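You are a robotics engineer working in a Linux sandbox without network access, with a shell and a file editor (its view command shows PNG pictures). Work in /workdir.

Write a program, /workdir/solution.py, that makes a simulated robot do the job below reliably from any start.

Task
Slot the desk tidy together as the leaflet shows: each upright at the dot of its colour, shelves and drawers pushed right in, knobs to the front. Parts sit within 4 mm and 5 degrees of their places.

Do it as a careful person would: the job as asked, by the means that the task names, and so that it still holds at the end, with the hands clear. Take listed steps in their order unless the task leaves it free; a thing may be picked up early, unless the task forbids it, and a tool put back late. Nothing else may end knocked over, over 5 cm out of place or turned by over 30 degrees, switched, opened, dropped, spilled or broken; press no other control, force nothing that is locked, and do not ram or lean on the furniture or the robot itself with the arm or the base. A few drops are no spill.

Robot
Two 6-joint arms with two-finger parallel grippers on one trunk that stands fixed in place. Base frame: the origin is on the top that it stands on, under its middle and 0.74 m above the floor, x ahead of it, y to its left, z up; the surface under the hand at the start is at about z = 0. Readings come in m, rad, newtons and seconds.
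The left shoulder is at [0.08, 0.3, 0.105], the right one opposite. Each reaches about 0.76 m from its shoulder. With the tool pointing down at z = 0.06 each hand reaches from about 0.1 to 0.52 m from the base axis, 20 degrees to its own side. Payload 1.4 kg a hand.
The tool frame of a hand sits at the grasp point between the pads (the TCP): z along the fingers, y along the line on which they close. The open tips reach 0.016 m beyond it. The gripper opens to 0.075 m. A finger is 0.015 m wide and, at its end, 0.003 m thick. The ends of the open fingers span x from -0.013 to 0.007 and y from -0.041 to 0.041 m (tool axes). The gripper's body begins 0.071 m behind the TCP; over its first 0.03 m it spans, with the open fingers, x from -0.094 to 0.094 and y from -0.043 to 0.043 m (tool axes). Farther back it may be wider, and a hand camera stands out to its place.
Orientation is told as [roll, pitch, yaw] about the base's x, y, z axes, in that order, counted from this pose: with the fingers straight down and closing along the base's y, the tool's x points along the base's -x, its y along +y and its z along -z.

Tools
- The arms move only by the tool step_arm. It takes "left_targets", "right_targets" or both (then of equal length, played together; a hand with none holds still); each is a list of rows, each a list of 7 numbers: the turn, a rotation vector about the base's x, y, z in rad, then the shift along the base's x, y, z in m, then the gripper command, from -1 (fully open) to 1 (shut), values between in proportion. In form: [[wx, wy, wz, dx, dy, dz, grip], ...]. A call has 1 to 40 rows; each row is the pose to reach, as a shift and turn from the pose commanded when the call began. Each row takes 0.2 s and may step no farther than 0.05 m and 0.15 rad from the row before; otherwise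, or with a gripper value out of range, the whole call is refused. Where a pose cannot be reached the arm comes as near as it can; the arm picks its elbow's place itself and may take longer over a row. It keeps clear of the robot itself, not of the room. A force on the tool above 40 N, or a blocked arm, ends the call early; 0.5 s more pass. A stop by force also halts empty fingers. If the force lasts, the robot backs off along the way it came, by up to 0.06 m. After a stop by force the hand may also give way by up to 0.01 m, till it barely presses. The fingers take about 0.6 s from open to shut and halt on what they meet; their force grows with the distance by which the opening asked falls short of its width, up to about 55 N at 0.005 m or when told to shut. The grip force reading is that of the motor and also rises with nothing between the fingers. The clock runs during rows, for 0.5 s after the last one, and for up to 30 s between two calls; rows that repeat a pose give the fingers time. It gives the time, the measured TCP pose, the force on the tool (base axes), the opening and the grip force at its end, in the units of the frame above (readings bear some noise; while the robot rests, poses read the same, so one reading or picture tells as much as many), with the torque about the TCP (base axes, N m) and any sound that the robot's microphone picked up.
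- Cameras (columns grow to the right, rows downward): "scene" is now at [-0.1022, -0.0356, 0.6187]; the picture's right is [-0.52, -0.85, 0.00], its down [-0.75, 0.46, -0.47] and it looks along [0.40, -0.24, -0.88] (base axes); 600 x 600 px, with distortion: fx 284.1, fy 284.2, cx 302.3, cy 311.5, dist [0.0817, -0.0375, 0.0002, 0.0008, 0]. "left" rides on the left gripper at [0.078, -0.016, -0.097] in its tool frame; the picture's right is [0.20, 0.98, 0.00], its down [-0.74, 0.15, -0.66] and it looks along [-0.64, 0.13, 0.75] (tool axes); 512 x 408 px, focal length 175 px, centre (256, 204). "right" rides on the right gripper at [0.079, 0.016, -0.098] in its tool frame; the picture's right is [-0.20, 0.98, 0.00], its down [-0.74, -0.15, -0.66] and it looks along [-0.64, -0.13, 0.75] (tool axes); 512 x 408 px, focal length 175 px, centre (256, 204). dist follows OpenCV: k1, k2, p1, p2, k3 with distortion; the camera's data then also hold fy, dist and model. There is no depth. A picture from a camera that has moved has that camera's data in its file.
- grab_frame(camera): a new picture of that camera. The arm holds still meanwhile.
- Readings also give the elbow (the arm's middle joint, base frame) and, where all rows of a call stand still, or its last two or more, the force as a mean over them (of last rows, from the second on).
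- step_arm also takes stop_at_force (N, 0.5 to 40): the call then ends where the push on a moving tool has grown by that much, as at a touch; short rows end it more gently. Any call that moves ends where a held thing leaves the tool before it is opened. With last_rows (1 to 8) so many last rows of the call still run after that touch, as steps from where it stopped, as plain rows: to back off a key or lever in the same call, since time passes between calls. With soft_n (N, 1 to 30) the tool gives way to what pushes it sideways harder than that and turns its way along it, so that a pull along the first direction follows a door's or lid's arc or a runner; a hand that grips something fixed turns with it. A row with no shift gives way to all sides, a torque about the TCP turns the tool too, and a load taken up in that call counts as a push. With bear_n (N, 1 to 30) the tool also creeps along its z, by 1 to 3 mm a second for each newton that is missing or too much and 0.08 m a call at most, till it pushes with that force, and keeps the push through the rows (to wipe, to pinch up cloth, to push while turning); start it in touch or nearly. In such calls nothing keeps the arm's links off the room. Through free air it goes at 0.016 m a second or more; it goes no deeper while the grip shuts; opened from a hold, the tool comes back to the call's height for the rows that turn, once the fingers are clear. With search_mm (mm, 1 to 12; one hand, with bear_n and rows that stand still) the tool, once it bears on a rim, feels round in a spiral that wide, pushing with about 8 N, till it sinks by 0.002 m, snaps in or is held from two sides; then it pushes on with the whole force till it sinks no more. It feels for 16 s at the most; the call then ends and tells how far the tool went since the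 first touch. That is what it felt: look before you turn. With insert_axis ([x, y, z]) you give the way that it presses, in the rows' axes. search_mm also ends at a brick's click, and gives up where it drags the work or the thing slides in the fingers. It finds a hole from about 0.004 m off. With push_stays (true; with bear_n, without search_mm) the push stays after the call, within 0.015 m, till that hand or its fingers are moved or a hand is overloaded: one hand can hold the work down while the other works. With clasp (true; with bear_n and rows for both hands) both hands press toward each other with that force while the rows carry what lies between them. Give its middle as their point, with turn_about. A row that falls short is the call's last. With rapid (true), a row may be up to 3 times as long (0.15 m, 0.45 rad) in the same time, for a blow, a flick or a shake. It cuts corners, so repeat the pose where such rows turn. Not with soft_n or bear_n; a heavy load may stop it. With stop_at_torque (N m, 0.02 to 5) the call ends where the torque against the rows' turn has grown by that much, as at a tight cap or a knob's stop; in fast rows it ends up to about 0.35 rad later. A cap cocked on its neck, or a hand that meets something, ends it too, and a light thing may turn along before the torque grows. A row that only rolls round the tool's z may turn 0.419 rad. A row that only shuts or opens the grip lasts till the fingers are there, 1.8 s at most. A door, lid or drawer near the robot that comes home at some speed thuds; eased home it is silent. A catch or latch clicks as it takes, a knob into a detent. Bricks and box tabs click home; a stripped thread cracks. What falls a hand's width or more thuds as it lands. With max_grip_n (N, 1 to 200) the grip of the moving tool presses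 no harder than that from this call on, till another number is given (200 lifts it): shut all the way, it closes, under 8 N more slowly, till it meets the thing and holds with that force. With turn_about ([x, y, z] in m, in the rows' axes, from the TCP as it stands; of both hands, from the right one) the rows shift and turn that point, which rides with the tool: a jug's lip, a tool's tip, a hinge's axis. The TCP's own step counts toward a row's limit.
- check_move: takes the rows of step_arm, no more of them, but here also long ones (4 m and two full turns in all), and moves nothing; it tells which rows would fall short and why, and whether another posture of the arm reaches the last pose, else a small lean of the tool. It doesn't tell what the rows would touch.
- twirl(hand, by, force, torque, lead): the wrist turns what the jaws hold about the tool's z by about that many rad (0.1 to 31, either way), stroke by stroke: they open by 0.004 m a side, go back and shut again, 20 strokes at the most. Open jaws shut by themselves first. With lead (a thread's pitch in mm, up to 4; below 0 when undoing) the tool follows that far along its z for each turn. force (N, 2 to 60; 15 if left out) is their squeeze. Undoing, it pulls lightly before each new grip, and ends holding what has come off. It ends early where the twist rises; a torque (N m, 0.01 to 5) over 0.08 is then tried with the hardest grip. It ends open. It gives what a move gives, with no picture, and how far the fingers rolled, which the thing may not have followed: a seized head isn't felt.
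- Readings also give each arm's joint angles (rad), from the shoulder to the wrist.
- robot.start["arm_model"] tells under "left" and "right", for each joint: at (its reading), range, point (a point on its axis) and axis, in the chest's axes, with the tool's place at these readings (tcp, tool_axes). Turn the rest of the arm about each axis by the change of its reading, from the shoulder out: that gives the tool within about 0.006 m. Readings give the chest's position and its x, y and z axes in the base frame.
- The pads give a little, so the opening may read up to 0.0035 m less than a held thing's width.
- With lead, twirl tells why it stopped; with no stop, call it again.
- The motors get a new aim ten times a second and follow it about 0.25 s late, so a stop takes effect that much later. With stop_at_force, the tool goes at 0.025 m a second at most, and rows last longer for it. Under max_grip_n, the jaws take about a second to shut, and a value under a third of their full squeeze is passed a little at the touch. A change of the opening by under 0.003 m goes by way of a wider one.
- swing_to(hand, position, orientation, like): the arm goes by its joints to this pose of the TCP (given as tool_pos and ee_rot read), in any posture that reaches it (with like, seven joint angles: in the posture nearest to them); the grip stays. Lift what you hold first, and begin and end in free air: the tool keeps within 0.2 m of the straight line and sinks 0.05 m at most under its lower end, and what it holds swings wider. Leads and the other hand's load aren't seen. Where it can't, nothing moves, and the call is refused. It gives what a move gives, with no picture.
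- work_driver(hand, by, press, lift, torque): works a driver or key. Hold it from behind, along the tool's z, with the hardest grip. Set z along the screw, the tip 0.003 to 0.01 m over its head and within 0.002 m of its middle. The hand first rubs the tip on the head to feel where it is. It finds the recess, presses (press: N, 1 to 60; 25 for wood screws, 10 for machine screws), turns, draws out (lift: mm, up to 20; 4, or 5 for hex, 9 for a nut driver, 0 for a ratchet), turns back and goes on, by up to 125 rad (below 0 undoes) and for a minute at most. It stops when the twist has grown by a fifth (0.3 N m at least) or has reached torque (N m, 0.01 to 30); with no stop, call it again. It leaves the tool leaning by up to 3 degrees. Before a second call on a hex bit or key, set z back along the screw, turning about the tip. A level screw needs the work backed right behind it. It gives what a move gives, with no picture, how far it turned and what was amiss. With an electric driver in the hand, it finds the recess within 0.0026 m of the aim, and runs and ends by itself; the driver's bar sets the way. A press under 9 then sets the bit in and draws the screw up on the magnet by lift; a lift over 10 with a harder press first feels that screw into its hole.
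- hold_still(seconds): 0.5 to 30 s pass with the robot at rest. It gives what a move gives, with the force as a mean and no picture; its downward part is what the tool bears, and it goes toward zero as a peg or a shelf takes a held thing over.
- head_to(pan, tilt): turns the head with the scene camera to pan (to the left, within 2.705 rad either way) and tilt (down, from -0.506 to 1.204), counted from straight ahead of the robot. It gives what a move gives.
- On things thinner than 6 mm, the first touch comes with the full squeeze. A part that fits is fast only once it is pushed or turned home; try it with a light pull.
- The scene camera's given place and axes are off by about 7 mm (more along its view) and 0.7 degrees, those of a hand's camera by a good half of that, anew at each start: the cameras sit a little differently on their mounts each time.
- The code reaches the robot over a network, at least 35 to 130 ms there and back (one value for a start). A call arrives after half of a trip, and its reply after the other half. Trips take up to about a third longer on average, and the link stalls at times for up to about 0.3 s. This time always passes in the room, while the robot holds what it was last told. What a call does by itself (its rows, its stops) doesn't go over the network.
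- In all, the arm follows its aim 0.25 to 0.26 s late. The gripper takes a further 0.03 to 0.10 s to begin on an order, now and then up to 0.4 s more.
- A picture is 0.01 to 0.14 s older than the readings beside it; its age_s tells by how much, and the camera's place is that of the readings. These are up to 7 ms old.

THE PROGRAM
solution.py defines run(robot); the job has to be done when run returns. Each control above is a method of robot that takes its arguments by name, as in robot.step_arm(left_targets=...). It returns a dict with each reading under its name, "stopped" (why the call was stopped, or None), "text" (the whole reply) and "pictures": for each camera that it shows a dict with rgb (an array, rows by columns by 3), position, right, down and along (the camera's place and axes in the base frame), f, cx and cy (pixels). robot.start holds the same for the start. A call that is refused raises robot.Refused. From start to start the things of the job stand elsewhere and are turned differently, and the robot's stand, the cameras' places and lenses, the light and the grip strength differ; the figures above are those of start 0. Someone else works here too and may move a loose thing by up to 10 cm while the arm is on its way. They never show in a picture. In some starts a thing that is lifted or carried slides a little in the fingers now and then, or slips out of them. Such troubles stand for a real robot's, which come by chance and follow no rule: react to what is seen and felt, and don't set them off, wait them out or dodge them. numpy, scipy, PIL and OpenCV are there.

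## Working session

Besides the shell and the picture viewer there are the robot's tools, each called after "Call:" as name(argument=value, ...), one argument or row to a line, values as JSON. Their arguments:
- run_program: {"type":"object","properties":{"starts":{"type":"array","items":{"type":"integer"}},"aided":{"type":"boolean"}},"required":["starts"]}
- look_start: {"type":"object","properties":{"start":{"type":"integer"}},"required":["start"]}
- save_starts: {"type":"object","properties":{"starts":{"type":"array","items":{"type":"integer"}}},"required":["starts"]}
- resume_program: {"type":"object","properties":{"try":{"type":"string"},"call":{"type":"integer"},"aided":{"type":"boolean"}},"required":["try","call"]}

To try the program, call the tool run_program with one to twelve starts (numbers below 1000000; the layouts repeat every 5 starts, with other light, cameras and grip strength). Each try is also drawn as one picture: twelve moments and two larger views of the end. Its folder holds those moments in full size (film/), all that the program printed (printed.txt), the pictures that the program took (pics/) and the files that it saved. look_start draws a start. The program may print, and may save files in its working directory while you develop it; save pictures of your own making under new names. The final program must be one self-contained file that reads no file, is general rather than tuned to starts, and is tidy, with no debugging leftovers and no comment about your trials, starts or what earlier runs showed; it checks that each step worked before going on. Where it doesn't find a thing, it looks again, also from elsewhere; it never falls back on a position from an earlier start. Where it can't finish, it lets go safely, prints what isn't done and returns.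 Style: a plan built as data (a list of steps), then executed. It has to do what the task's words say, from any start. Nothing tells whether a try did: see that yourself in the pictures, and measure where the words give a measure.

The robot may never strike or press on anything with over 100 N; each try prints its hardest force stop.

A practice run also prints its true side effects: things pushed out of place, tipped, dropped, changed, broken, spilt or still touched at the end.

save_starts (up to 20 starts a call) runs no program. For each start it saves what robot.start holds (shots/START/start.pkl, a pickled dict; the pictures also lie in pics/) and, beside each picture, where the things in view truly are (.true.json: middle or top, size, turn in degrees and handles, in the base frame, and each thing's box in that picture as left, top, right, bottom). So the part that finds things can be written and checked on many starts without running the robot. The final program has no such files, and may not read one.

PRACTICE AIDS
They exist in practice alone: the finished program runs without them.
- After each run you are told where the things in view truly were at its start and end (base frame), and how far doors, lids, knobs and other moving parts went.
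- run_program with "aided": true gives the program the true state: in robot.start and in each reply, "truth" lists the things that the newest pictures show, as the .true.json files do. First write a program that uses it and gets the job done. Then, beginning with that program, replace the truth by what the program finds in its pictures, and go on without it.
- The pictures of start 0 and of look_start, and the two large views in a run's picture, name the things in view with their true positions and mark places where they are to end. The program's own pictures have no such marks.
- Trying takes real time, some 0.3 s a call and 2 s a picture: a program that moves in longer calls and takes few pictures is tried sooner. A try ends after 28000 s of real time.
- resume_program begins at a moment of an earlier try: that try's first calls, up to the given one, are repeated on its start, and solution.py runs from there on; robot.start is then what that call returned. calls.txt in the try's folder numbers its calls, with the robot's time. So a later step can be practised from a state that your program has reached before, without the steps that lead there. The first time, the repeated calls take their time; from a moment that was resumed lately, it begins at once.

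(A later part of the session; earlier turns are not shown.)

Call:
run_program(
  starts=[55,26,27,28,29,31,32,33,34,60,65],
  aided=false,
)

```text
start 55: the program ran to its end; ended at 1731 s after 774 calls; force stops 0; side effects: none; picture: runs/020_start55/film.png
truly, at the start (base frame, m): desk tidy base middle [0.257, -0.309, 0.01], turned -95.0 degrees; red-dot upright middle [0.324, -0.507, 0.077], turned -90.0 degrees; yellow-dot upright middle [0.324, -0.583, 0.077], turned -90.0 degrees; green-dot upright middle [0.324, -0.469, 0.077], turned -90.0 degrees; blue-dot upright middle [0.324, -0.545, 0.077], turned -90.0 degrees; back board middle [0.456, -0.064, 0.065], turned -93.0 degrees; panda rail middle [0.42, -0.063, 0.039], turned -93.0 degrees; lemon panel middle [0.384, -0.061, 0.042], turned -93.0 degrees; small shelf board middle [0.134, 0.071, 0.017], turned -65.0 degrees; small shelf board middle [0.171, -0.009, 0.017], turned -65.0 degrees; small shelf board middle [0.209, -0.088, 0.017], turned -65.0 degrees; pink mini drawer middle [0.18, -0.607, 0.018], turned -117.0 degrees; green mini drawer middle [0.194, -0.76, 0.018], turned -120.0 degrees; purple mini drawer middle [0.452, -0.693, 0.018], turned -85.0 degrees; short board holder middle [0.327, -0.526, 0.01], turned -90.0 degrees; long board holder middle [0.42, -0.063, 0.01], turned -93.0 degrees
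truly, at the end (base frame, m): desk tidy base middle [0.306, 0.222, 0.01], turned -45.0 degrees; red-dot upright middle [0.235, 0.288, 0.077], turned -45.0 degrees; yellow-dot upright middle [0.278, 0.245, 0.077], turned -44.0 degrees; green-dot upright middle [0.33, 0.194, 0.077], turned -45.0 degrees; blue-dot upright middle [0.373, 0.152, 0.077], turned -44.0 degrees; back board middle [0.339, 0.255, 0.065], turned -45.0 degrees; panda rail middle [0.324, 0.24, 0.154], turned -45.0 degrees; lemon panel middle [0.278, 0.194, 0.057], turned -45.0 degrees; small shelf board middle [0.351, 0.173, 0.106], turned -45.0 degrees; small shelf board middle [0.353, 0.174, 0.061], turned -45.0 degrees; small shelf board middle [0.258, 0.268, 0.061], turned -45.0 degrees; pink mini drawer middle [0.252, 0.26, 0.038], turned -44.0 degrees; green mini drawer middle [0.348, 0.17, 0.038], turned -46.0 degrees; purple mini drawer middle [0.433, -0.674, 0.05], turned -87.0 degrees; short board holder middle [0.327, -0.529, 0.01], turned -90.0 degrees
Trying again to push in the purple drawer: the right arm was stopped on its way.
Stopped: the purple drawer cannot be made out. Not done: push in the purple drawer; check the shelves and drawers; press the back board upright

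start 26: the simulator could not run this start; take another

start 27: the program ran to its end; ended at 1605 s after 860 calls; force stops 0; side effects: none; picture: runs/020_start27/film.png
truly, at the start (base frame, m): desk tidy base middle [0.248, 0.089, 0.01], turned -84.0 degrees; red-dot upright middle [0.199, -0.124, 0.077], turned -88.0 degrees; yellow-dot upright middle [0.202, -0.2, 0.077], turned -88.0 degrees; green-dot upright middle [0.197, -0.086, 0.077], turned -88.0 degrees; blue-dot upright middle [0.2, -0.162, 0.077], turned -88.0 degrees; back board middle [0.452, 0.361, 0.065], turned -94.0 degrees; panda rail middle [0.416, 0.364, 0.039], turned -94.0 degrees; lemon panel middle [0.38, 0.366, 0.042], turned -94.0 degrees; small shelf board middle [0.232, 0.453, 0.017], turned -85.0 degrees; small shelf board middle [0.24, 0.366, 0.017], turned -85.0 degrees; small shelf board middle [0.248, 0.278, 0.017], turned -85.0 degrees; pink mini drawer middle [0.224, -0.276, 0.018], turned -92.0 degrees; green mini drawer middle [0.199, -0.367, 0.018], turned -89.0 degrees; purple mini drawer middle [0.362, -0.252, 0.018], turned -83.0 degrees; long board holder middle [0.416, 0.364, 0.01], turned -94.0 degrees; shelf rest middle [0.24, 0.366, 0.007], turned -85.0 degrees
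truly, at the end (base frame, m): desk tidy base middle [0.341, 0.096, 0.01], turned -75.0 degrees; red-dot upright middle [0.313, 0.188, 0.077], turned -75.0 degrees; yellow-dot upright middle [0.328, 0.13, 0.077], turned -75.0 degrees; green-dot upright middle [0.347, 0.06, 0.077], turned -75.0 degrees; blue-dot upright middle [0.363, 0.002, 0.077], turned -75.0 degrees; back board middle [0.385, 0.107, 0.065], turned -75.0 degrees; panda rail middle [0.365, 0.102, 0.154], turned -75.0 degrees; lemon panel middle [0.302, 0.085, 0.057], turned -75.0 degrees; small shelf board middle [0.321, 0.159, 0.061], turned -75.0 degrees; small shelf board middle [0.356, 0.03, 0.106], turned -75.0 degrees; small shelf board middle [0.356, 0.03, 0.061], turned -75.0 degrees; pink mini drawer middle [0.314, 0.158, 0.038], turned -75.0 degrees; green mini drawer middle [0.204, -0.293, 0.018], turned -135.0 degrees; purple mini drawer middle [0.362, -0.252, 0.018], turned -83.0 degrees; shelf rest middle [0.24, 0.366, 0.007], turned -85.0 degrees; long board holder middle [0.416, 0.363, 0.01], turned -94.0 degrees
Trying again to push in the mint drawer: the mint drawer cannot be taken up.
Trying again to push in the mint drawer: the mint drawer cannot be taken up.
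Stopped: the mint drawer cannot be taken up. Not done: push in the mint drawer; push in the purple drawer; check the shelves and drawers; press the back board upright

start 28: the program ran to its end; ended at 1969 s after 892 calls; force stops 0; side effects: none; picture: runs/020_start28/film.png
truly, at the start (base frame, m): desk tidy base middle [0.247, 0.114, 0.01], turned -91.0 degrees; red-dot upright middle [0.227, -0.102, 0.077], turned -73.0 degrees; yellow-dot upright middle [0.249, -0.175, 0.077], turned -73.0 degrees; green-dot upright middle [0.216, -0.065, 0.077], turned -73.0 degrees; blue-dot upright middle [0.238, -0.138, 0.077], turned -73.0 degrees; back board middle [0.457, 0.387, 0.065], turned -90.0 degrees; panda rail middle [0.421, 0.387, 0.039], turned -90.0 degrees; lemon panel middle [0.385, 0.387, 0.042], turned -90.0 degrees; small shelf board middle [0.203, 0.491, 0.017], turned -77.0 degrees; small shelf board middle [0.223, 0.405, 0.017], turned -77.0 degrees; small shelf board middle [0.244, 0.32, 0.017], turned -77.0 degrees; pink mini drawer middle [0.22, -0.269, 0.018], turned -87.0 degrees; green mini drawer middle [0.197, -0.368, 0.018], turned -118.0 degrees; purple mini drawer middle [0.405, -0.18, 0.018], turned -102.0 degrees; long board holder middle [0.421, 0.387, 0.01], turned -90.0 degrees; shelf rest middle [0.223, 0.405, 0.007], turned -77.0 degrees
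truly, at the end (base frame, m): desk tidy base middle [0.309, 0.141, 0.01], turned -68.0 degrees; red-dot upright middle [0.271, 0.23, 0.077], turned -68.0 degrees; yellow-dot upright middle [0.293, 0.174, 0.077], turned -68.0 degrees; green-dot upright middle [0.32, 0.106, 0.077], turned -69.0 degrees; blue-dot upright middle [0.342, 0.05, 0.077], turned -68.0 degrees; back board middle [0.352, 0.158, 0.065], turned -68.0 degrees; panda rail middle [0.333, 0.15, 0.154], turned -68.0 degrees; lemon panel middle [0.272, 0.126, 0.057], turned -68.0 degrees; small shelf board middle [0.282, 0.203, 0.061], turned -68.0 degrees; small shelf board middle [0.332, 0.078, 0.061], turned -68.0 degrees; small shelf board middle [0.331, 0.078, 0.106], turned -68.0 degrees; pink mini drawer middle [0.275, 0.2, 0.038], turned -68.0 degrees; green mini drawer middle [0.325, 0.076, 0.038], turned -69.0 degrees; purple mini drawer middle [0.325, 0.076, 0.082], turned -69.0 degrees; shelf rest middle [0.223, 0.405, 0.007], turned -77.0 degrees; long board holder middle [0.421, 0.387, 0.01], turned -90.0 degrees
Trying again to push in the left shelf: the left arm was stopped on its way.
The desk tidy is together.

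start 29: the program ran to its end; ended at 1768 s after 815 calls; force stops 0; side effects: none; picture: runs/020_start29/film.png
truly, at the start (base frame, m): desk tidy base middle [0.259, 0.105, 0.01], turned -112.0 degrees; red-dot upright middle [0.136, -0.113, 0.077], turned -68.0 degrees; yellow-dot upright middle [0.164, -0.184, 0.077], turned -68.0 degrees; green-dot upright middle [0.122, -0.078, 0.077], turned -68.0 degrees; blue-dot upright middle [0.15, -0.148, 0.077], turned -68.0 degrees; back board middle [0.42, 0.414, 0.065], turned -75.0 degrees; panda rail middle [0.386, 0.404, 0.039], turned -75.0 degrees; lemon panel middle [0.351, 0.395, 0.042], turned -75.0 degrees; small shelf board middle [0.209, 0.471, 0.017], turned -101.0 degrees; small shelf board middle [0.192, 0.385, 0.017], turned -101.0 degrees; small shelf board middle [0.175, 0.298, 0.017], turned -101.0 degrees; pink mini drawer middle [0.237, -0.275, 0.018], turned -94.0 degrees; green mini drawer middle [0.254, -0.379, 0.018], turned -55.0 degrees; purple mini drawer middle [0.48, -0.176, 0.018], turned -73.0 degrees; long board holder middle [0.386, 0.404, 0.01], turned -75.0 degrees; desk tidy leaflet middle [0.61, 0.181, 0.133], turned -86.0 degrees
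truly, at the end (base frame, m): desk tidy base middle [0.318, 0.094, 0.01], turned -75.0 degrees; red-dot upright middle [0.29, 0.186, 0.077], turned -75.0 degrees; yellow-dot upright middle [0.306, 0.128, 0.077], turned -75.0 degrees; green-dot upright middle [0.325, 0.057, 0.077], turned -75.0 degrees; blue-dot upright middle [0.341, 0.0, 0.077], turned -75.0 degrees; back board middle [0.362, 0.106, 0.065], turned -75.0 degrees; panda rail middle [0.342, 0.1, 0.154], turned -75.0 degrees; lemon panel middle [0.28, 0.083, 0.057], turned -75.0 degrees; small shelf board middle [0.298, 0.157, 0.061], turned -75.0 degrees; small shelf board middle [0.333, 0.029, 0.061], turned -75.0 degrees; small shelf board middle [0.333, 0.028, 0.106], turned -75.0 degrees; pink mini drawer middle [0.293, 0.156, 0.038], turned -75.0 degrees; green mini drawer middle [0.328, 0.027, 0.038], turned -75.0 degrees; purple mini drawer middle [0.327, 0.026, 0.082], turned -75.0 degrees; shelf rest middle [0.192, 0.385, 0.007], turned -101.0 degrees; long board holder middle [0.386, 0.404, 0.01], turned -75.0 degrees
The desk tidy is together.

start 31: the simulator could not run this start; take another

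start 32: the program ran to its end; ended at 1723 s after 827 calls; force stops 0; side effects: none; picture: runs/020_start32/film.png
truly, at the start (base frame, m): desk tidy base middle [0.248, 0.089, 0.01], turned -84.0 degrees; red-dot upright middle [0.199, -0.124, 0.077], turned -88.0 degrees; yellow-dot upright middle [0.202, -0.2, 0.077], turned -88.0 degrees; green-dot upright middle [0.197, -0.086, 0.077], turned -88.0 degrees; blue-dot upright middle [0.2, -0.162, 0.077], turned -88.0 degrees; back board middle [0.452, 0.361, 0.065], turned -94.0 degrees; panda rail middle [0.416, 0.364, 0.039], turned -94.0 degrees; lemon panel middle [0.38, 0.366, 0.042], turned -94.0 degrees; small shelf board middle [0.232, 0.453, 0.017], turned -85.0 degrees; small shelf board middle [0.24, 0.366, 0.017], turned -85.0 degrees; small shelf board middle [0.248, 0.278, 0.017], turned -85.0 degrees; pink mini drawer middle [0.224, -0.276, 0.018], turned -92.0 degrees; green mini drawer middle [0.199, -0.367, 0.018], turned -89.0 degrees; purple mini drawer middle [0.362, -0.252, 0.018], turned -83.0 degrees; long board holder middle [0.416, 0.364, 0.01], turned -94.0 degrees; shelf rest middle [0.24, 0.366, 0.007], turned -85.0 degrees
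truly, at the end (base frame, m): desk tidy base middle [0.342, 0.095, 0.01], turned -74.0 degrees; red-dot upright middle [0.313, 0.188, 0.077], turned -74.0 degrees; yellow-dot upright middle [0.329, 0.13, 0.077], turned -74.0 degrees; green-dot upright middle [0.349, 0.06, 0.077], turned -74.0 degrees; blue-dot upright middle [0.365, 0.002, 0.077], turned -74.0 degrees; back board middle [0.386, 0.108, 0.065], turned -74.0 degrees; panda rail middle [0.366, 0.102, 0.154], turned -74.0 degrees; lemon panel middle [0.303, 0.085, 0.057], turned -74.0 degrees; small shelf board middle [0.321, 0.159, 0.061], turned -74.0 degrees; small shelf board middle [0.357, 0.031, 0.106], turned -74.0 degrees; small shelf board middle [0.357, 0.031, 0.061], turned -74.0 degrees; pink mini drawer middle [0.316, 0.158, 0.038], turned -74.0 degrees; green mini drawer middle [0.352, 0.03, 0.038], turned -74.0 degrees; purple mini drawer middle [0.35, 0.029, 0.082], turned -74.0 degrees; shelf rest middle [0.24, 0.366, 0.007], turned -85.0 degrees; long board holder middle [0.416, 0.361, 0.01], turned -94.0 degrees
The desk tidy is together.

start 33: the program ran to its end; ended at 1748 s after 843 calls; force stops 0; side effects: none; picture: runs/020_start33/film.png
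truly, at the start (base frame, m): desk tidy base middle [0.247, 0.114, 0.01], turned -91.0 degrees; red-dot upright middle [0.227, -0.102, 0.077], turned -73.0 degrees; yellow-dot upright middle [0.249, -0.175, 0.077], turned -73.0 degrees; green-dot upright middle [0.216, -0.065, 0.077], turned -73.0 degrees; blue-dot upright middle [0.238, -0.138, 0.077], turned -73.0 degrees; back board middle [0.457, 0.387, 0.065], turned -90.0 degrees; panda rail middle [0.421, 0.387, 0.039], turned -90.0 degrees; lemon panel middle [0.385, 0.387, 0.042], turned -90.0 degrees; small shelf board middle [0.203, 0.491, 0.017], turned -77.0 degrees; small shelf board middle [0.223, 0.405, 0.017], turned -77.0 degrees; small shelf board middle [0.244, 0.32, 0.017], turned -77.0 degrees; pink mini drawer middle [0.22, -0.269, 0.018], turned -87.0 degrees; green mini drawer middle [0.197, -0.368, 0.018], turned -118.0 degrees; purple mini drawer middle [0.405, -0.18, 0.018], turned -102.0 degrees; long board holder middle [0.421, 0.387, 0.01], turned -90.0 degrees; shelf rest middle [0.223, 0.405, 0.007], turned -77.0 degrees
truly, at the end (base frame, m): desk tidy base middle [0.312, 0.142, 0.01], turned -67.0 degrees; red-dot upright middle [0.272, 0.23, 0.077], turned -67.0 degrees; yellow-dot upright middle [0.295, 0.175, 0.077], turned -67.0 degrees; green-dot upright middle [0.324, 0.108, 0.077], turned -67.0 degrees; blue-dot upright middle [0.347, 0.052, 0.077], turned -67.0 degrees; back board middle [0.354, 0.16, 0.065], turned -67.0 degrees; panda rail middle [0.335, 0.152, 0.154], turned -67.0 degrees; lemon panel middle [0.275, 0.127, 0.057], turned -67.0 degrees; small shelf board middle [0.284, 0.203, 0.061], turned -67.0 degrees; small shelf board middle [0.336, 0.08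, 0.061], turned -67.0 degrees; small shelf board middle [0.336, 0.08, 0.106], turned -67.0 degrees; pink mini drawer middle [0.279, 0.201, 0.038], turned -67.0 degrees; green mini drawer middle [0.331, 0.078, 0.038], turned -67.0 degrees; purple mini drawer middle [0.33, 0.078, 0.082], turned -68.0 degrees; shelf rest middle [0.223, 0.405, 0.007], turned -77.0 degrees; long board holder middle [0.42, 0.387, 0.01], turned -90.0 degrees
The desk tidy is together.

start 34: the program ran to its end; ended at 1709 s after 871 calls; force stops 0; side effects: none; picture: runs/020_start34/film.png
truly, at the start (base frame, m): desk tidy base middle [0.259, 0.105, 0.01], turned -112.0 degrees; red-dot upright middle [0.136, -0.113, 0.077], turned -68.0 degrees; yellow-dot upright middle [0.164, -0.184, 0.077], turned -68.0 degrees; green-dot upright middle [0.122, -0.078, 0.077], turned -68.0 degrees; blue-dot upright middle [0.15, -0.148, 0.077], turned -68.0 degrees; back board middle [0.42, 0.413, 0.065], turned -75.0 degrees; panda rail middle [0.386, 0.404, 0.039], turned -75.0 degrees; lemon panel middle [0.351, 0.395, 0.042], turned -75.0 degrees; small shelf board middle [0.209, 0.471, 0.017], turned -101.0 degrees; small shelf board middle [0.192, 0.385, 0.017], turned -101.0 degrees; small shelf board middle [0.175, 0.298, 0.017], turned -101.0 degrees; pink mini drawer middle [0.237, -0.275, 0.018], turned -94.0 degrees; green mini drawer middle [0.254, -0.379, 0.018], turned -55.0 degrees; purple mini drawer middle [0.48, -0.176, 0.018], turned -73.0 degrees; long board holder middle [0.386, 0.404, 0.01], turned -75.0 degrees; desk tidy leaflet middle [0.61, 0.181, 0.133], turned -86.0 degrees
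truly, at the end (base frame, m): desk tidy base middle [0.267, 0.116, 0.01], turned -23.0 degrees; red-dot upright middle [0.177, 0.15, 0.077], turned -23.0 degrees; yellow-dot upright middle [0.233, 0.127, 0.077], turned -23.0 degrees; green-dot upright middle [0.3, 0.099, 0.077], turned -23.0 degrees; blue-dot upright middle [0.355, 0.075, 0.077], turned -23.0 degrees; back board middle [0.285, 0.158, 0.065], turned -23.0 degrees; panda rail middle [0.277, 0.139, 0.154], turned -23.0 degrees; lemon panel middle [0.252, 0.079, 0.057], turned -23.0 degrees; small shelf board middle [0.327, 0.087, 0.061], turned -23.0 degrees; small shelf board middle [0.328, 0.087, 0.106], turned -23.0 degrees; small shelf board middle [0.205, 0.139, 0.061], turned -23.0 degrees; pink mini drawer middle [0.203, 0.134, 0.038], turned -23.0 degrees; green mini drawer middle [0.326, 0.083, 0.038], turned -23.0 degrees; purple mini drawer middle [0.326, 0.082, 0.082], turned -23.0 degrees; shelf rest middle [0.192, 0.385, 0.007], turned -101.0 degrees; long board holder middle [0.386, 0.404, 0.01], turned -75.0 degrees
The desk tidy is together.

start 60: the program ran to its end; ended at 127 s after 27 calls; force stops 0; side effects: none; picture: runs/020_start60/film.png
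truly, at the start (base frame, m): desk tidy base middle [0.257, -0.309, 0.01], turned -95.0 degrees; red-dot upright middle [0.324, -0.507, 0.077], turned -90.0 degrees; yellow-dot upright middle [0.324, -0.583, 0.077], turned -90.0 degrees; green-dot upright middle [0.324, -0.468, 0.077], turned -90.0 degrees; blue-dot upright middle [0.324, -0.545, 0.077], turned -90.0 degrees; back board middle [0.456, -0.064, 0.065], turned -93.0 degrees; panda rail middle [0.42, -0.063, 0.039], turned -93.0 degrees; lemon panel middle [0.384, -0.061, 0.042], turned -93.0 degrees; small shelf board middle [0.134, 0.071, 0.017], turned -65.0 degrees; small shelf board middle [0.171, -0.009, 0.017], turned -65.0 degrees; small shelf board middle [0.209, -0.088, 0.017], turned -65.0 degrees; pink mini drawer middle [0.18, -0.607, 0.018], turned -117.0 degrees; green mini drawer middle [0.194, -0.76, 0.018], turned -120.0 degrees; purple mini drawer middle [0.452, -0.693, 0.018], turned -85.0 degrees; short board holder middle [0.327, -0.526, 0.01], turned -90.0 degrees; long board holder middle [0.42, -0.063, 0.01], turned -93.0 degrees
truly, at the end (base frame, m): desk tidy base middle [0.257, -0.309, 0.01], turned -95.0 degrees; red-dot upright middle [0.324, -0.507, 0.077], turned -90.0 degrees; yellow-dot upright middle [0.324, -0.583, 0.077], turned -90.0 degrees; green-dot upright middle [0.324, -0.468, 0.077], turned -90.0 degrees; blue-dot upright middle [0.324, -0.545, 0.077], turned -90.0 degrees; back board middle [0.456, -0.064, 0.065], turned -93.0 degrees; panda rail middle [0.42, -0.063, 0.039], turned -93.0 degrees; lemon panel middle [0.384, -0.061, 0.042], turned -93.0 degrees; small shelf board middle [0.134, 0.071, 0.017], turned -65.0 degrees; small shelf board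 middle [0.171, -0.009, 0.017], turned -65.0 degrees; small shelf board middle [0.209, -0.088, 0.017], turned -65.0 degrees; pink mini drawer middle [0.18, -0.607, 0.018], turned -117.0 degrees; green mini drawer middle [0.194, -0.76, 0.018], turned -120.0 degrees; purple mini drawer middle [0.452, -0.693, 0.018], turned -85.0 degrees; short board holder middle [0.327, -0.526, 0.01], turned -90.0 degrees
Trying again to set the base down within reach: there is no place for the base at which the hands reach all parts.
Trying again to set the base down within reach: there is no place for the base at which the hands reach all parts.
Stopped: there is no place for the base at which the hands reach all parts. Not done: set the base down within reach; stand the back board in the base; stand the red upright at its dot; stand the yellow upright at its dot; stand the green upright at its dot; stand the blue upright at its dot; slot the panda rail over the uprights; slide the lemon panel down the middle; push in the left shelf; push in the lower right shelf; push in the upper right shelf; push in the pink drawer; push in the mint drawer; push in the purple drawer; check the shelves and drawers; press the back board upright

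start 65: the program ran to its end; ended at 123 s after 27 calls; force stops 0; side effects: none; picture: runs/020_start65/film.png
truly, at the start (base frame, m): desk tidy base middle [0.257, -0.309, 0.01], turned -95.0 degrees; red-dot upright middle [0.324, -0.507, 0.077], turned -90.0 degrees; yellow-dot upright middle [0.324, -0.583, 0.077], turned -90.0 degrees; green-dot upright middle [0.324, -0.469, 0.077], turned -90.0 degrees; blue-dot upright middle [0.324, -0.545, 0.077], turned -90.0 degrees; back board middle [0.456, -0.064, 0.065], turned -93.0 degrees; panda rail middle [0.42, -0.063, 0.039], turned -93.0 degrees; lemon panel middle [0.384, -0.061, 0.042], turned -93.0 degrees; small shelf board middle [0.134, 0.071, 0.017], turned -65.0 degrees; small shelf board middle [0.171, -0.009, 0.017], turned -65.0 degrees; small shelf board middle [0.209, -0.088, 0.017], turned -65.0 degrees; pink mini drawer middle [0.18, -0.607, 0.018], turned -117.0 degrees; green mini drawer middle [0.194, -0.76, 0.018], turned -120.0 degrees; purple mini drawer middle [0.452, -0.693, 0.018], turned -85.0 degrees; short board holder middle [0.327, -0.526, 0.01], turned -90.0 degrees; long board holder middle [0.42, -0.063, 0.01], turned -93.0 degrees
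truly, at the end (base frame, m): desk tidy base middle [0.257, -0.309, 0.01], turned -95.0 degrees; red-dot upright middle [0.324, -0.507, 0.077], turned -90.0 degrees; yellow-dot upright middle [0.324, -0.583, 0.077], turned -90.0 degrees; green-dot upright middle [0.324, -0.469, 0.077], turned -90.0 degrees; blue-dot upright middle [0.324, -0.545, 0.077], turned -90.0 degrees; back board middle [0.456, -0.064, 0.065], turned -93.0 degrees; panda rail middle [0.42, -0.063, 0.039], turned -93.0 degrees; lemon panel middle [0.384, -0.061, 0.042], turned -93.0 degrees; small shelf board middle [0.134, 0.071, 0.017], turned -65.0 degrees; small shelf board middle [0.171, -0.009, 0.017], turned -65.0 degrees; small shelf board middle [0.209, -0.088, 0.017], turned -65.0 degrees; pink mini drawer middle [0.18, -0.607, 0.018], turned -117.0 degrees; green mini drawer middle [0.194, -0.76, 0.018], turned -120.0 degrees; purple mini drawer middle [0.452, -0.693, 0.018], turned -85.0 degrees; short board holder middle [0.327, -0.526, 0.01], turned -90.0 degrees
Trying again to set the base down within reach: there is no place for the base at which the hands reach all parts.
Trying again to set the base down within reach: there is no place for the base at which the hands reach all parts.
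Stopped: there is no place for the base at which the hands reach all parts. Not done: set the base down within reach; stand the back board in the base; stand the red upright at its dot; stand the yellow upright at its dot; stand the green upright at its dot; stand the blue upright at its dot; slot the panda rail over the uprights; slide the lemon panel down the middle; push in the left shelf; push in the lower right shelf; push in the upper right shelf; push in the pink drawer; push in the mint drawer; push in the purple drawer; check the shelves and drawers; press the back board upright
```

```bash
cd /workdir; cat > dev/sq.sh <<'E'
#!/bin/bash
sed 's/\[ */[/g; s/ *\]/]/g; s/  */ /g' | cut -c1-${1:-170}
E
chmod +x dev/sq.sh; for n in 60 65; do grep -E "rehearsal|base pose" runs/020_start$n/debug.txt | head -8 | dev/sq.sh; grep -E "rehearsal" runs/020_start$n/debug.txt | cut -c8-55 | sed 's/\[.*//' | sort | uniq -c; grep offsets runs/020_start$n/debug.txt | tail -4 | dev/sq.sh; done; ls /tmp/r | wc -l; grep -l together /tmp/r/*.txt | wc -l; grep -h Stopped /tmp/r/*.txt | cut -d. -f1 | sort | uniq -c
```

```text
 92.0 base pose [280. -318. 0. -0. -0. -150.] 0.132 0.019 [0.23 0.25 0.24 0.25 0.09 0.14 0.14 0.23 0.14 0.09 0.25 0.08 0.08]
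 92.0 rehearsal fails push in the purple drawer [280. -318. 0. -0. -0. -150.]
 92.0 base pose [280. -288. 0. -0. -0. -142.5] 0.109 0.011 [0.22 0.25 0.24 0.25 0.11 0.16 0.15 0.24 0.1 0.12 0.25 0.06 0.07]
 92.0 rehearsal fails push in the purple drawer [280. -288. 0. -0. -0. -142.5]
 92.0 base pose [325. 207. 0. 0. 0. -60.] 0.062 0.029 [0.2 0.21 0.22 0.23 0.23 0.2 0.25 0.22 0.25 0.25 0.23 0.23 0.08]
 92.0 rehearsal fails push in the purple drawer [325. 207. 0. 0. 0. -60.]
 92.0 base pose [310. 222. 0. 0. 0. -52.5] 0.059 0.031 [0.2 0.21 0.22 0.23 0.23 0.22 0.23 0.22 0.25 0.25 0.25 0.23 0.08]
 92.0 rehearsal fails push in the purple drawer [310. 222. 0. 0. 0. -52.5]
     87 rehearsal fails push in the purple drawer 
      3 rehearsal fails stand the blue upright at its do
 70.5 offsets [0.01 0.3 0.27 1.09 -1.57 1.49] place [168.86 -852.28 -113.46] seen [-1.47 0.64 -2.26 0.36 0.28 -0.14]
 70.5 offsets [-0. 0.11 0.19 1.45 -1.73 1.53] place [437.28 -735.79 -44.24] seen [0.63 -0.18 1.85 0. -0.12 -0.02]
 85.2 offsets [-0.61 -0.64 1.35 -0.47 -0.62 -3.45] place [326.39 -526.74 -90.38] seen [0.48 -0.18 1.62 -0.06 -0.2 0.07]
 92.0 offsets [-0.8 -0.67 1.07 -0.16 -1.23 -3.21] place [258.04 -307.84 -94.82] seen [0.15 0.07 -0.15 -0.01 -0.07 0.02]
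 88.3 base pose [280. -319.65 0. -0. -0. -150.] 0.137 0.02 [0.22 0.25 0.24 0.25 0.09 0.14 0.12 0.23 0.15 0.09 0.25 0.08 0.08]
 88.3 rehearsal fails push in the mint drawer [280. -319.65 0. -0. -0. -150.]
 88.3 base pose [280. -289.65 0. -0. -0. -142.5] 0.112 0.011 [0.2 0.25 0.24 0.25 0.11 0.15 0.13 0.23 0.11 0.13 0.25 0.07 0.08]
 88.3 rehearsal fails push in the mint drawer [280. -289.65 0. -0. -0. -142.5]
 88.3 base pose [325. 205.35 0. 0. 0. -60.] 0.059 0.029 [0.2 0.21 0.22 0.23 0.23 0.2 0.25 0.22 0.25 0.25 0.23 0.08 0.08]
 88.3 rehearsal fails push in the mint drawer [325. 205.35 0. 0. 0. -60.]
 88.3 base pose [310. 220.35 0. 0. 0. -52.5] 0.055 0.033 [0.2 0.21 0.22 0.23 0.23 0.2 0.24 0.22 0.25 0.25 0.25 0.08 0.08]
 88.3 rehearsal fails push in the mint drawer [310. 220.35 0. 0. 0. -52.5]
     87 rehearsal fails push in the mint drawer 
      3 rehearsal fails stand the blue upright at its do
 67.2 offsets [-0.08 -0.01 -0.04 -0.51 -0.17 1.89] place [173.23 -912.39 -29.13] seen [-0.36 -0.52 -0.45 0.16 -0.28 -0.2]
 67.2 offsets [-0.09 -0.26 -0.17 -0.25 -0.16 1.86] place [492.25 -818.37 -18.34] seen [0.75 -1.09 3.29 -0.07 -0.2 -0.09]
 81.5 offsets [-0.46 -0.09 -0.36 0.72 -1.45 -2.99] place [327.57 -526.95 -89.98] seen [1. 0.53 1.01 0.07 -0.18 -0.08]
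 88.3 offsets [-0.21 -0.19 -0.46 0.92 -1.26 -2.76] place [257.3 -309.74 -94.35] seen [-0.09 -0.02 -0.07 -0.01 0.01 -0.]
105
66
      1 Stopped: the shelf 1 is not between the fingers
      7 Stopped: the shelf 2 is not between the fingers
      7 Stopped: the shelf 3 is not between the fingers
     23 Stopped: there is no place for the base at which the hands reach all parts
```

```bash
cd /workdir; awk '/STEP 14/{o=1} o' runs/020_start55/debug.txt | grep -v -E "learn|candidate|find head|offsets \[.*seen \[0. 0. 0. 0. 0. 0.\]" | dev/sq.sh 190 | grep -v "seen \[0. 0. 0. 0. 0. 0.\]" | head -50
```

```text
1639.8 STEP 14 push in the purple drawer 
1639.8 locate purple drawer 0.0 [0. 0. 0. 0. 0. 0.]
1639.8 zones [array([-1.05, -0.67]), array([-0.65, -0.13]), array([0.35, 1.03])]
1639.8 hold push in the purple drawer purple drawer right 1 64 0.24
1642.3 travel right 0.025 2 1.06 [-0.99 0.94 0.64 1.22 1.05 -0.94]
1652.5 find right purple drawer 0.28 216 [-14.01 22.6 -6.2 -0.56 0.93 1.43]
1652.5 locate purple drawer 0.7 [456.15 -692.55 -2.94 -0.01 -0.36 -85.15]
1652.5 PLACED purple drawer [456.15 -692.55 -2.94 -0.01 -0.36 -85.15] [438.44 -713.82 0. 0. 0. -84.97]
1652.5 find right purple drawer 0.7 213 [-15.01 18.34 -3.15 -0.13 0.33 0.75]
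1652.5 offsets [-0.48 0.32 0.38 0.13 -0.79 -3.31] place [451.01 -697.33 -85.43] seen [-3. 2.97 -2.54 -0.01 0.15 0.35]
1652.5 hold push in the purple drawer purple drawer right 1 64 0.24
1652.5 travel right 0.025 2 0.05 [-0.94 0.9 0.72 1.17 1.07 -0.88]
1655.1 find right purple drawer 0.71 229 [-4.7 6.1 -1.51 0.1 -0.09 0.53]
1655.1 offsets [-0.53 0.29 0.4 0.15 -0.76 -3.26] place [453.4 -694.77 -85.29] seen [-2.44 3.09 -1.43 0.07 -0.05 0.29]
1656.8 find right purple drawer 0.61 214 [-2.46 3.97 -0.63 -0.05 -0.09 0.47]
1656.8 offsets [-0.57 0.29 0.4 0.14 -0.77 -3.24] place [454.12 -694.21 -85.22] seen [-1.87 2.92 -0.56 -0.04 -0.09 0.35]
1657.8 settle [0.54 -9.75 34.76 -21.12 -0.38 1.8] [1. 1. -1. 1. 1. -1.] 5.03
1658.8 settle [-0.51 3.03 -24.3 10.88 -1.41 -3.1] [1. -1. 1. -1. 1. 1.] 6.06
1659.7 settle [-0.42 0.23 -0.01 0.37 -0.51 -0.72] [1. 1. -1. 1. -1. -1.] 0.2
1663.4 gripped purple drawer [1.17 0.27 0.65 -0.28 0.32 0.24] 0.0481
1666.1 settle [-0.81 -5.91 14.22 -10.39 0.21 0.32] [1. -1. -1. 1. -1. -1.] 1.04
1666.1 held purple drawer 0.65 171 [0.03 -0.01 -2.13 -0.03 1.38 0.11]
1666.1 held purple drawer 0.65 173 [0.02 -0.01 -2.06 -0. 1.56 0.18]
1666.1 travel right 0.025 6 1.2 [1.14 0.06 2.06 0.28 1.75 0.23]
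1670.6 NOTE stopped in row 12 (right hand): the held thing left the tool; the commanded pose is now the measured one ["right joints allow a turn about the tool's z of: [2.793, -1.222]", 'sto
1670.6 TROUBLE the right arm was stopped on its way
1674.0 travel right 0.025 2 0.79 [-0.4 -1. 1.9 0.67 1.57 0.]
1681.6 locate purple drawer 0.0 [0. 0. 0. 0. 0. 0.]
1681.6 zones [array([-1.05, -0.65]), array([-0.65, -0.13]), array([0.35, 1.03])]
1681.6 travel right 0.025 2 0.85 [-0.77 0.64 1.01 0.95 1.58 0.06]
1690.7 find right purple drawer 0.12 280 [-5.3 -1.78 -0.47 -0.06 0.12 -1.8]
1690.7 locate purple drawer 0.25 [480.02 -752.23 -4.21 0.78 0.2 -2.48]
1690.7 travel right 0.025 2 0.13 [-0.68 0.62 0.83 1.2 1.8 0.45]
1693.9 find right purple drawer 0.2 246 [-8.79 1.17 -1.82 -0.14 0.25 -0.55]
1693.9 locate purple drawer 0.29 [443.64 -726.5 1.07 0.38 -0.04 -170.21]
1693.9 travel right 0.025 2 0.15 [-0.87 0.62 0.83 1.2 1.37 -0.33]
1697.2 find right purple drawer 0.18 233 [3.24 -5.14 8.89 0.78 -0.94 -1.52]
1697.2 locate purple drawer 0.3 [485.92 -699.11 -3.15 0.15 -0.6 2.66]
1697.2 travel right 0.025 2 0.88 [-0.4 -1. 1.9 0.67 1.57 0.]
1706.1 locate purple drawer 0.0 [0. 0. 0. 0. 0. 0.]
1706.1 zones [array([-1.05, -0.65]), array([-0.65, -0.13]), array([0.35, 1.03])]
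1706.1 travel right 0.025 2 0.84 [-0.77 0.64 1.01 0.95 1.58 0.06]
1715.2 find right purple drawer 0.11 286 [-7.4 0.97 -1.6 -0.17 0.22 4.61]
1715.2 locate purple drawer 0.25 [480.96 -750.41 -4.73 0.93 0.35 -3.09]
1715.2 travel right 0.025 2 0.13 [-0.68 0.62 0.83 1.2 1.8 0.45]
1718.3 find right purple drawer 0.19 241 [-7.66 1.28 -2.23 -0.17 0.3 -0.94]
1718.3 locate purple drawer 0.32 [443.96 -727.89 1.38 0.65 -0.06 -170.27]
1718.3 travel right 0.025 2 0.15 [-0.87 0.62 0.83 1.2 1.37 -0.33]
1721.6 find right purple drawer 0.2 238 [4.28 -3.87 8.7 0.76 -0.97 -1.09]
1721.6 locate purple drawer 0.31 [485.99 -699.58 -2.52 -0.06 -0.66 2.87]
```

```bash
cd /workdir; for n in 60 65 55; do echo == $n; awk '/STEP 1/{exit} 1' runs/020_start$n/debug.txt | grep -E "locate|PLACED|find|travel|bearing" | dev/sq.sh 130 | grep -v -E "find head (base|long|short|shelf)|PLACED" ; done | head -110; ls runs/020_start55/pics | tail -12; ls runs/020_start55/film
```

```text
== 60
 0.0 STEP 0 find the parts 
 7.7 travel left 0.025 2 0.55 [-0.4 -1. 1.9 0.67 1.57 0.]
 13.6 travel right 0.025 2 0.42 [-0.4 -1. 1.9 0.67 1.57 0.]
 18.5 locate base 0.86 [257.09 -322.13 5.16 -0.27 -1.3 -95.45]
 18.5 locate long holder 0.68 [415.82 -66.56 2.57 0.62 0.13 -93.73]
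 18.5 locate short holder 0.1 [111.68 16.74 -1.76 -0.31 0.23 -65.7]
 18.5 locate shelf rest 0.88 [167.08 -11.83 2.59 0.33 0.06 -65.5]
 18.5 locate pink drawer 0.0 [0. 0. 0. 0. 0. 0.]
 18.5 locate mint drawer 0.0 [0. 0. 0. 0. 0. 0.]
 18.5 locate purple drawer 0.0 [0. 0. 0. 0. 0. 0.]
 18.5 travel right 0.025 2 0.48 [0.8 -1. 1.9 0.67 1.57 0.]
 29.2 locate short holder 0.17 [502.73 -201.81 -0.99 -0.71 0. -10.24]
 29.2 locate pink drawer 0.63 [170.09 -610.77 -0.91 -0.34 -0.06 -117.21]
 29.2 find head pink drawer 0.63 107 [2.36 -1.36 -0.01 -0. -0.01 -0.43]
 29.2 locate mint drawer 0.0 [0. 0. 0. 0. 0. 0.]
 29.2 locate purple drawer 0.0 [0. 0. 0. 0. 0. 0.]
 29.2 travel right 0.025 2 0.44 [-0.4 -1. 1.9 0.67 1.57 0.]
 37.6 travel left 0.025 2 0.46 [0.8 -1. 1.9 0.67 1.57 0.]
 42.7 locate short holder 0.23 [516.72 -204.24 0.77 -0.73 0.21 -10.14]
 42.7 locate mint drawer 0.0 [0. 0. 0. 0. 0. 0.]
 42.7 locate purple drawer 0.0 [0. 0. 0. 0. 0. 0.]
 42.7 travel left 0.025 2 0.45 [-0.4 -1. 1.9 0.67 1.57 0.]
 50.7 locate short holder 0.56 [315.04 -532.21 -0.45 -0.3 0.6 -90.8]
 50.7 locate mint drawer 0.0 [0. 0. 0. 0. 0. 0.]
 50.7 locate purple drawer 0.0 [0. 0. 0. 0. 0. 0.]
 50.7 locate mint drawer 0.0 [0. 0. 0. 0. 0. 0.]
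 50.7 locate purple drawer 0.0 [0. 0. 0. 0. 0. 0.]
 50.7 locate mint drawer 0.0 [0. 0. 0. 0. 0. 0.]
 50.7 locate purple drawer 0.0 [0. 0. 0. 0. 0. 0.]
 50.7 travel left 0.025 2 0.84 [0.9 0.15 1.17 1.3 1.57 0.]
 70.5 locate mint drawer 0.59 [164.52 -860.07 -9.23 2.11 -1.43 -114.42]
 70.5 find left mint drawer 0.57 97 [-11.48 8.49 -16.53 0.28 1.14 0.34]
 70.5 locate purple drawer 0.66 [438.41 -730. 2.85 0.73 -0.27 -44.21]
 70.5 find left purple drawer 0.66 36 [2.06 -0.36 4.62 0.01 -0.33 -0.03]
 70.5 travel left 0.025 2 0.81 [-0.4 -1. 1.9 0.67 1.57 0.]
 79.9 travel right 0.025 2 0.47 [-0.74 -0.09 1.6 1.11 1.57 -0.]
 85.2 bearing right [-0.69 -0.57 1.52 0.83 4.6 -5.82]
 85.2 find right short holder 0.53 1079 [-3.13 -20.34 -1.8 -5.07 -3.36 -0.01]
 85.2 locate short holder 0.54 [297.24 -530.59 -1.91 -6.81 1.35 -90.84]
 85.2 travel right 0.025 2 0.39 [-0.07 -0.47 2.18 1.17 1.58 0.06]
 92.0 find right base 0.95 681 [-0.46 2.34 -0.83 -0. -0.72 0.42]
== 65
 0.0 STEP 0 find the parts 
 7.2 travel left 0.025 2 0.55 [-0.4 -1. 1.9 0.67 1.57 0.]
 13.0 travel right 0.025 2 0.42 [-0.4 -1. 1.9 0.67 1.57 0.]
 17.8 locate base 0.89 [250.05 -309.14 -1.95 -0.03 0.02 -94.44]
 17.8 locate long holder 0.81 [413.04 -61.8 0.32 0.33 -0.03 -92.67]
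 17.8 locate short holder 0.1 [69.26 6.99 -0.16 0.4 -0.28 -179.17]
 17.8 locate shelf rest 0.91 [163.54 -9.18 -0.15 -0.1 -0.03 -64.66]
 17.8 locate pink drawer 0.0 [0. 0. 0. 0. 0. 0.]
 17.8 locate mint drawer 0.0 [0. 0. 0. 0. 0. 0.]
 17.8 locate purple drawer 0.0 [0. 0. 0. 0. 0. 0.]
 17.8 travel right 0.025 2 0.47 [0.8 -1. 1.9 0.67 1.57 0.]
 28.3 locate short holder 0.22 [506.71 -193.12 -0.04 -0.36 -0.23 -9.95]
 28.3 locate pink drawer 0.75 [178.53 -610.39 -1.15 -0.2 -0.57 -117.07]
 28.3 find head pink drawer 0.75 110 [2.93 1.95 0.57 0.03 -0.04 -0.17]
 28.3 locate mint drawer 0.0 [0. 0. 0. 0. 0. 0.]
 28.3 locate purple drawer 0.0 [0. 0. 0. 0. 0. 0.]
 28.3 travel right 0.025 2 0.49 [-0.4 -1. 1.9 0.67 1.57 0.]
 36.8 travel left 0.025 2 0.46 [0.8 -1. 1.9 0.67 1.57 0.]
 41.8 locate short holder 0.6 [319.22 -523.94 0.85 -0.03 0.08 -90.03]
 41.8 locate mint drawer 0.0 [0. 0. 0. 0. 0. 0.]
 41.8 locate purple drawer 0.0 [0. 0. 0. 0. 0. 0.]
 41.8 travel left 0.025 2 0.45 [-0.4 -1. 1.9 0.67 1.57 0.]
 49.8 locate mint drawer 0.0 [0. 0. 0. 0. 0. 0.]
 49.8 locate purple drawer 0.0 [0. 0. 0. 0. 0. 0.]
 49.8 locate mint drawer 0.0 [0. 0. 0. 0. 0. 0.]
 49.8 locate purple drawer 0.0 [0. 0. 0. 0. 0. 0.]
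 49.8 locate mint drawer 0.0 [0. 0. 0. 0. 0. 0.]
 49.8 locate purple drawer 0.0 [0. 0. 0. 0. 0. 0.]
 49.8 travel left 0.025 2 0.8 [0.9 0.15 1.17 1.3 1.57 0.]
 67.2 locate mint drawer 0.57 [184.42 -868.38 -5.24 4.04 -2.3 -28.69]
 67.2 find left mint drawer 0.61 76 [-29.13 -5.32 -20.17 1.34 -0.19 -2.14]
 67.2 locate purple drawer 0.65 [493.44 -810.88 5.71 0.45 -0.06 -18.13]
 67.2 find left purple drawer 0.64 44 [0.67 -4.02 8.13 -0.14 -0.6 -0.29]
 67.2 travel left 0.025 2 0.82 [-0.4 -1. 1.9 0.67 1.57 0.]
 76.5 travel right 0.025 2 0.45 [-0.71 -0.11 1.61 1.11 1.57 0.]
 81.5 bearing right [-0.38 0.31 -0.09 1.19 0.51 0.14]
 81.5 find right short holder 0.59 1103 [1.37 3.08 -0.49 -0.92 0.43 -3.6]
 81.5 locate short holder 0.59 [322.93 -525.89 -0.47 -0.42 1.12 -93.68]
 81.5 travel right 0.025 2 0.38 [-0.05 -0.47 2.18 1.16 1.6 0.05]
 88.3 find right base 0.97 692 [-2.64 0.94 -0.01 -0.02 0.12 -0.01]
== 55
 0.0 STEP 0 find the parts 
 7.5 travel left 0.025 2 0.55 [-0.4 -1. 1.9 0.67 1.57 0.]
 13.2 travel right 0.025 2 0.42 [-0.4 -1. 1.9 0.67 1.57 0.]
 18.0 locate base 0.88 [260.76 -303.17 -0.71 0.2 0. -94.47]
 18.0 locate long holder 0.78 [422.45 -57.59 0.65 0.4 -0.28 -92.78]
 18.0 locate short holder 0.12 [71.2 28.55 2.23 1.03 0.51 -162.23]
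 18.0 locate shelf rest 0.91 [172.41 -4.43 0.12 -0.08 -0.06 -64.77]
 18.0 locate pink drawer 0.0 [0. 0. 0. 0. 0. 0.]
 18.0 locate mint drawer 0.0 [0. 0. 0. 0. 0. 0.]
 18.0 locate purple drawer 0.0 [0. 0. 0. 0. 0. 0.]
 18.0 travel right 0.025 2 0.48 [0.8 -1. 1.9 0.67 1.57 0.]
 28.8 locate short holder 0.23 [524.81 -190.59 0.07 -0.49 0.02 -9.73]
 28.8 locate pink drawer 0.76 [186.14 -604.28 -0.17 -0.23 -0.28 -116.4]
 28.8 find head pink drawer 0.76 111 [2.58 0.32 0.35 0.02 -0.02 -0.18]
 28.8 locate mint drawer 0.0 [0. 0. 0. 0. 0. 0.]
 28.8 locate purple drawer 0.0 [0. 0. 0. 0. 0. 0.]
 28.8 travel right 0.025 2 0.49 [-0.4 -1. 1.9 0.67 1.57 0.]
 37.7 travel left 0.025 2 0.46 [0.8 -1. 1.9 0.67 1.57 0.]
 42.7 locate short holder 0.23 [526.21 -190.43 0.08 -0.5 -0.08 -9.54]
 42.7 locate mint drawer 0.0 [0. 0. 0. 0. 0. 0.]
 42.7 locate purple drawer 0.0 [0. 0. 0. 0. 0. 0.]
 42.7 travel left 0.025 2 0.45 [-0.4 -1. 1.9 0.67 1.57 0.]
 50.5 locate short holder 0.61 [327.01 -520.08 -1.25 0.1 0.23 -89.9]
 50.5 locate mint drawer 0.0 [0. 0. 0. 0. 0. 0.]
 50.5 locate purple drawer 0.0 [0. 0. 0. 0. 0. 0.]
 50.5 locate mint drawer 0.0 [0. 0. 0. 0. 0. 0.]
815_right.json
815_right.png
817_scene.json
817_scene.png
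819_right.json
819_right.png
821_right.json
821_right.png
823_right.json
823_right.png
825_scene.json
825_scene.png
00_0s.png
01_51s.png
02_138s.png
03_220s.png
04_334s.png
05_588s.png
06_718s.png
07_964s.png
08_1154s.png
09_1405s.png
10_1706s.png
11_1731s.png
```

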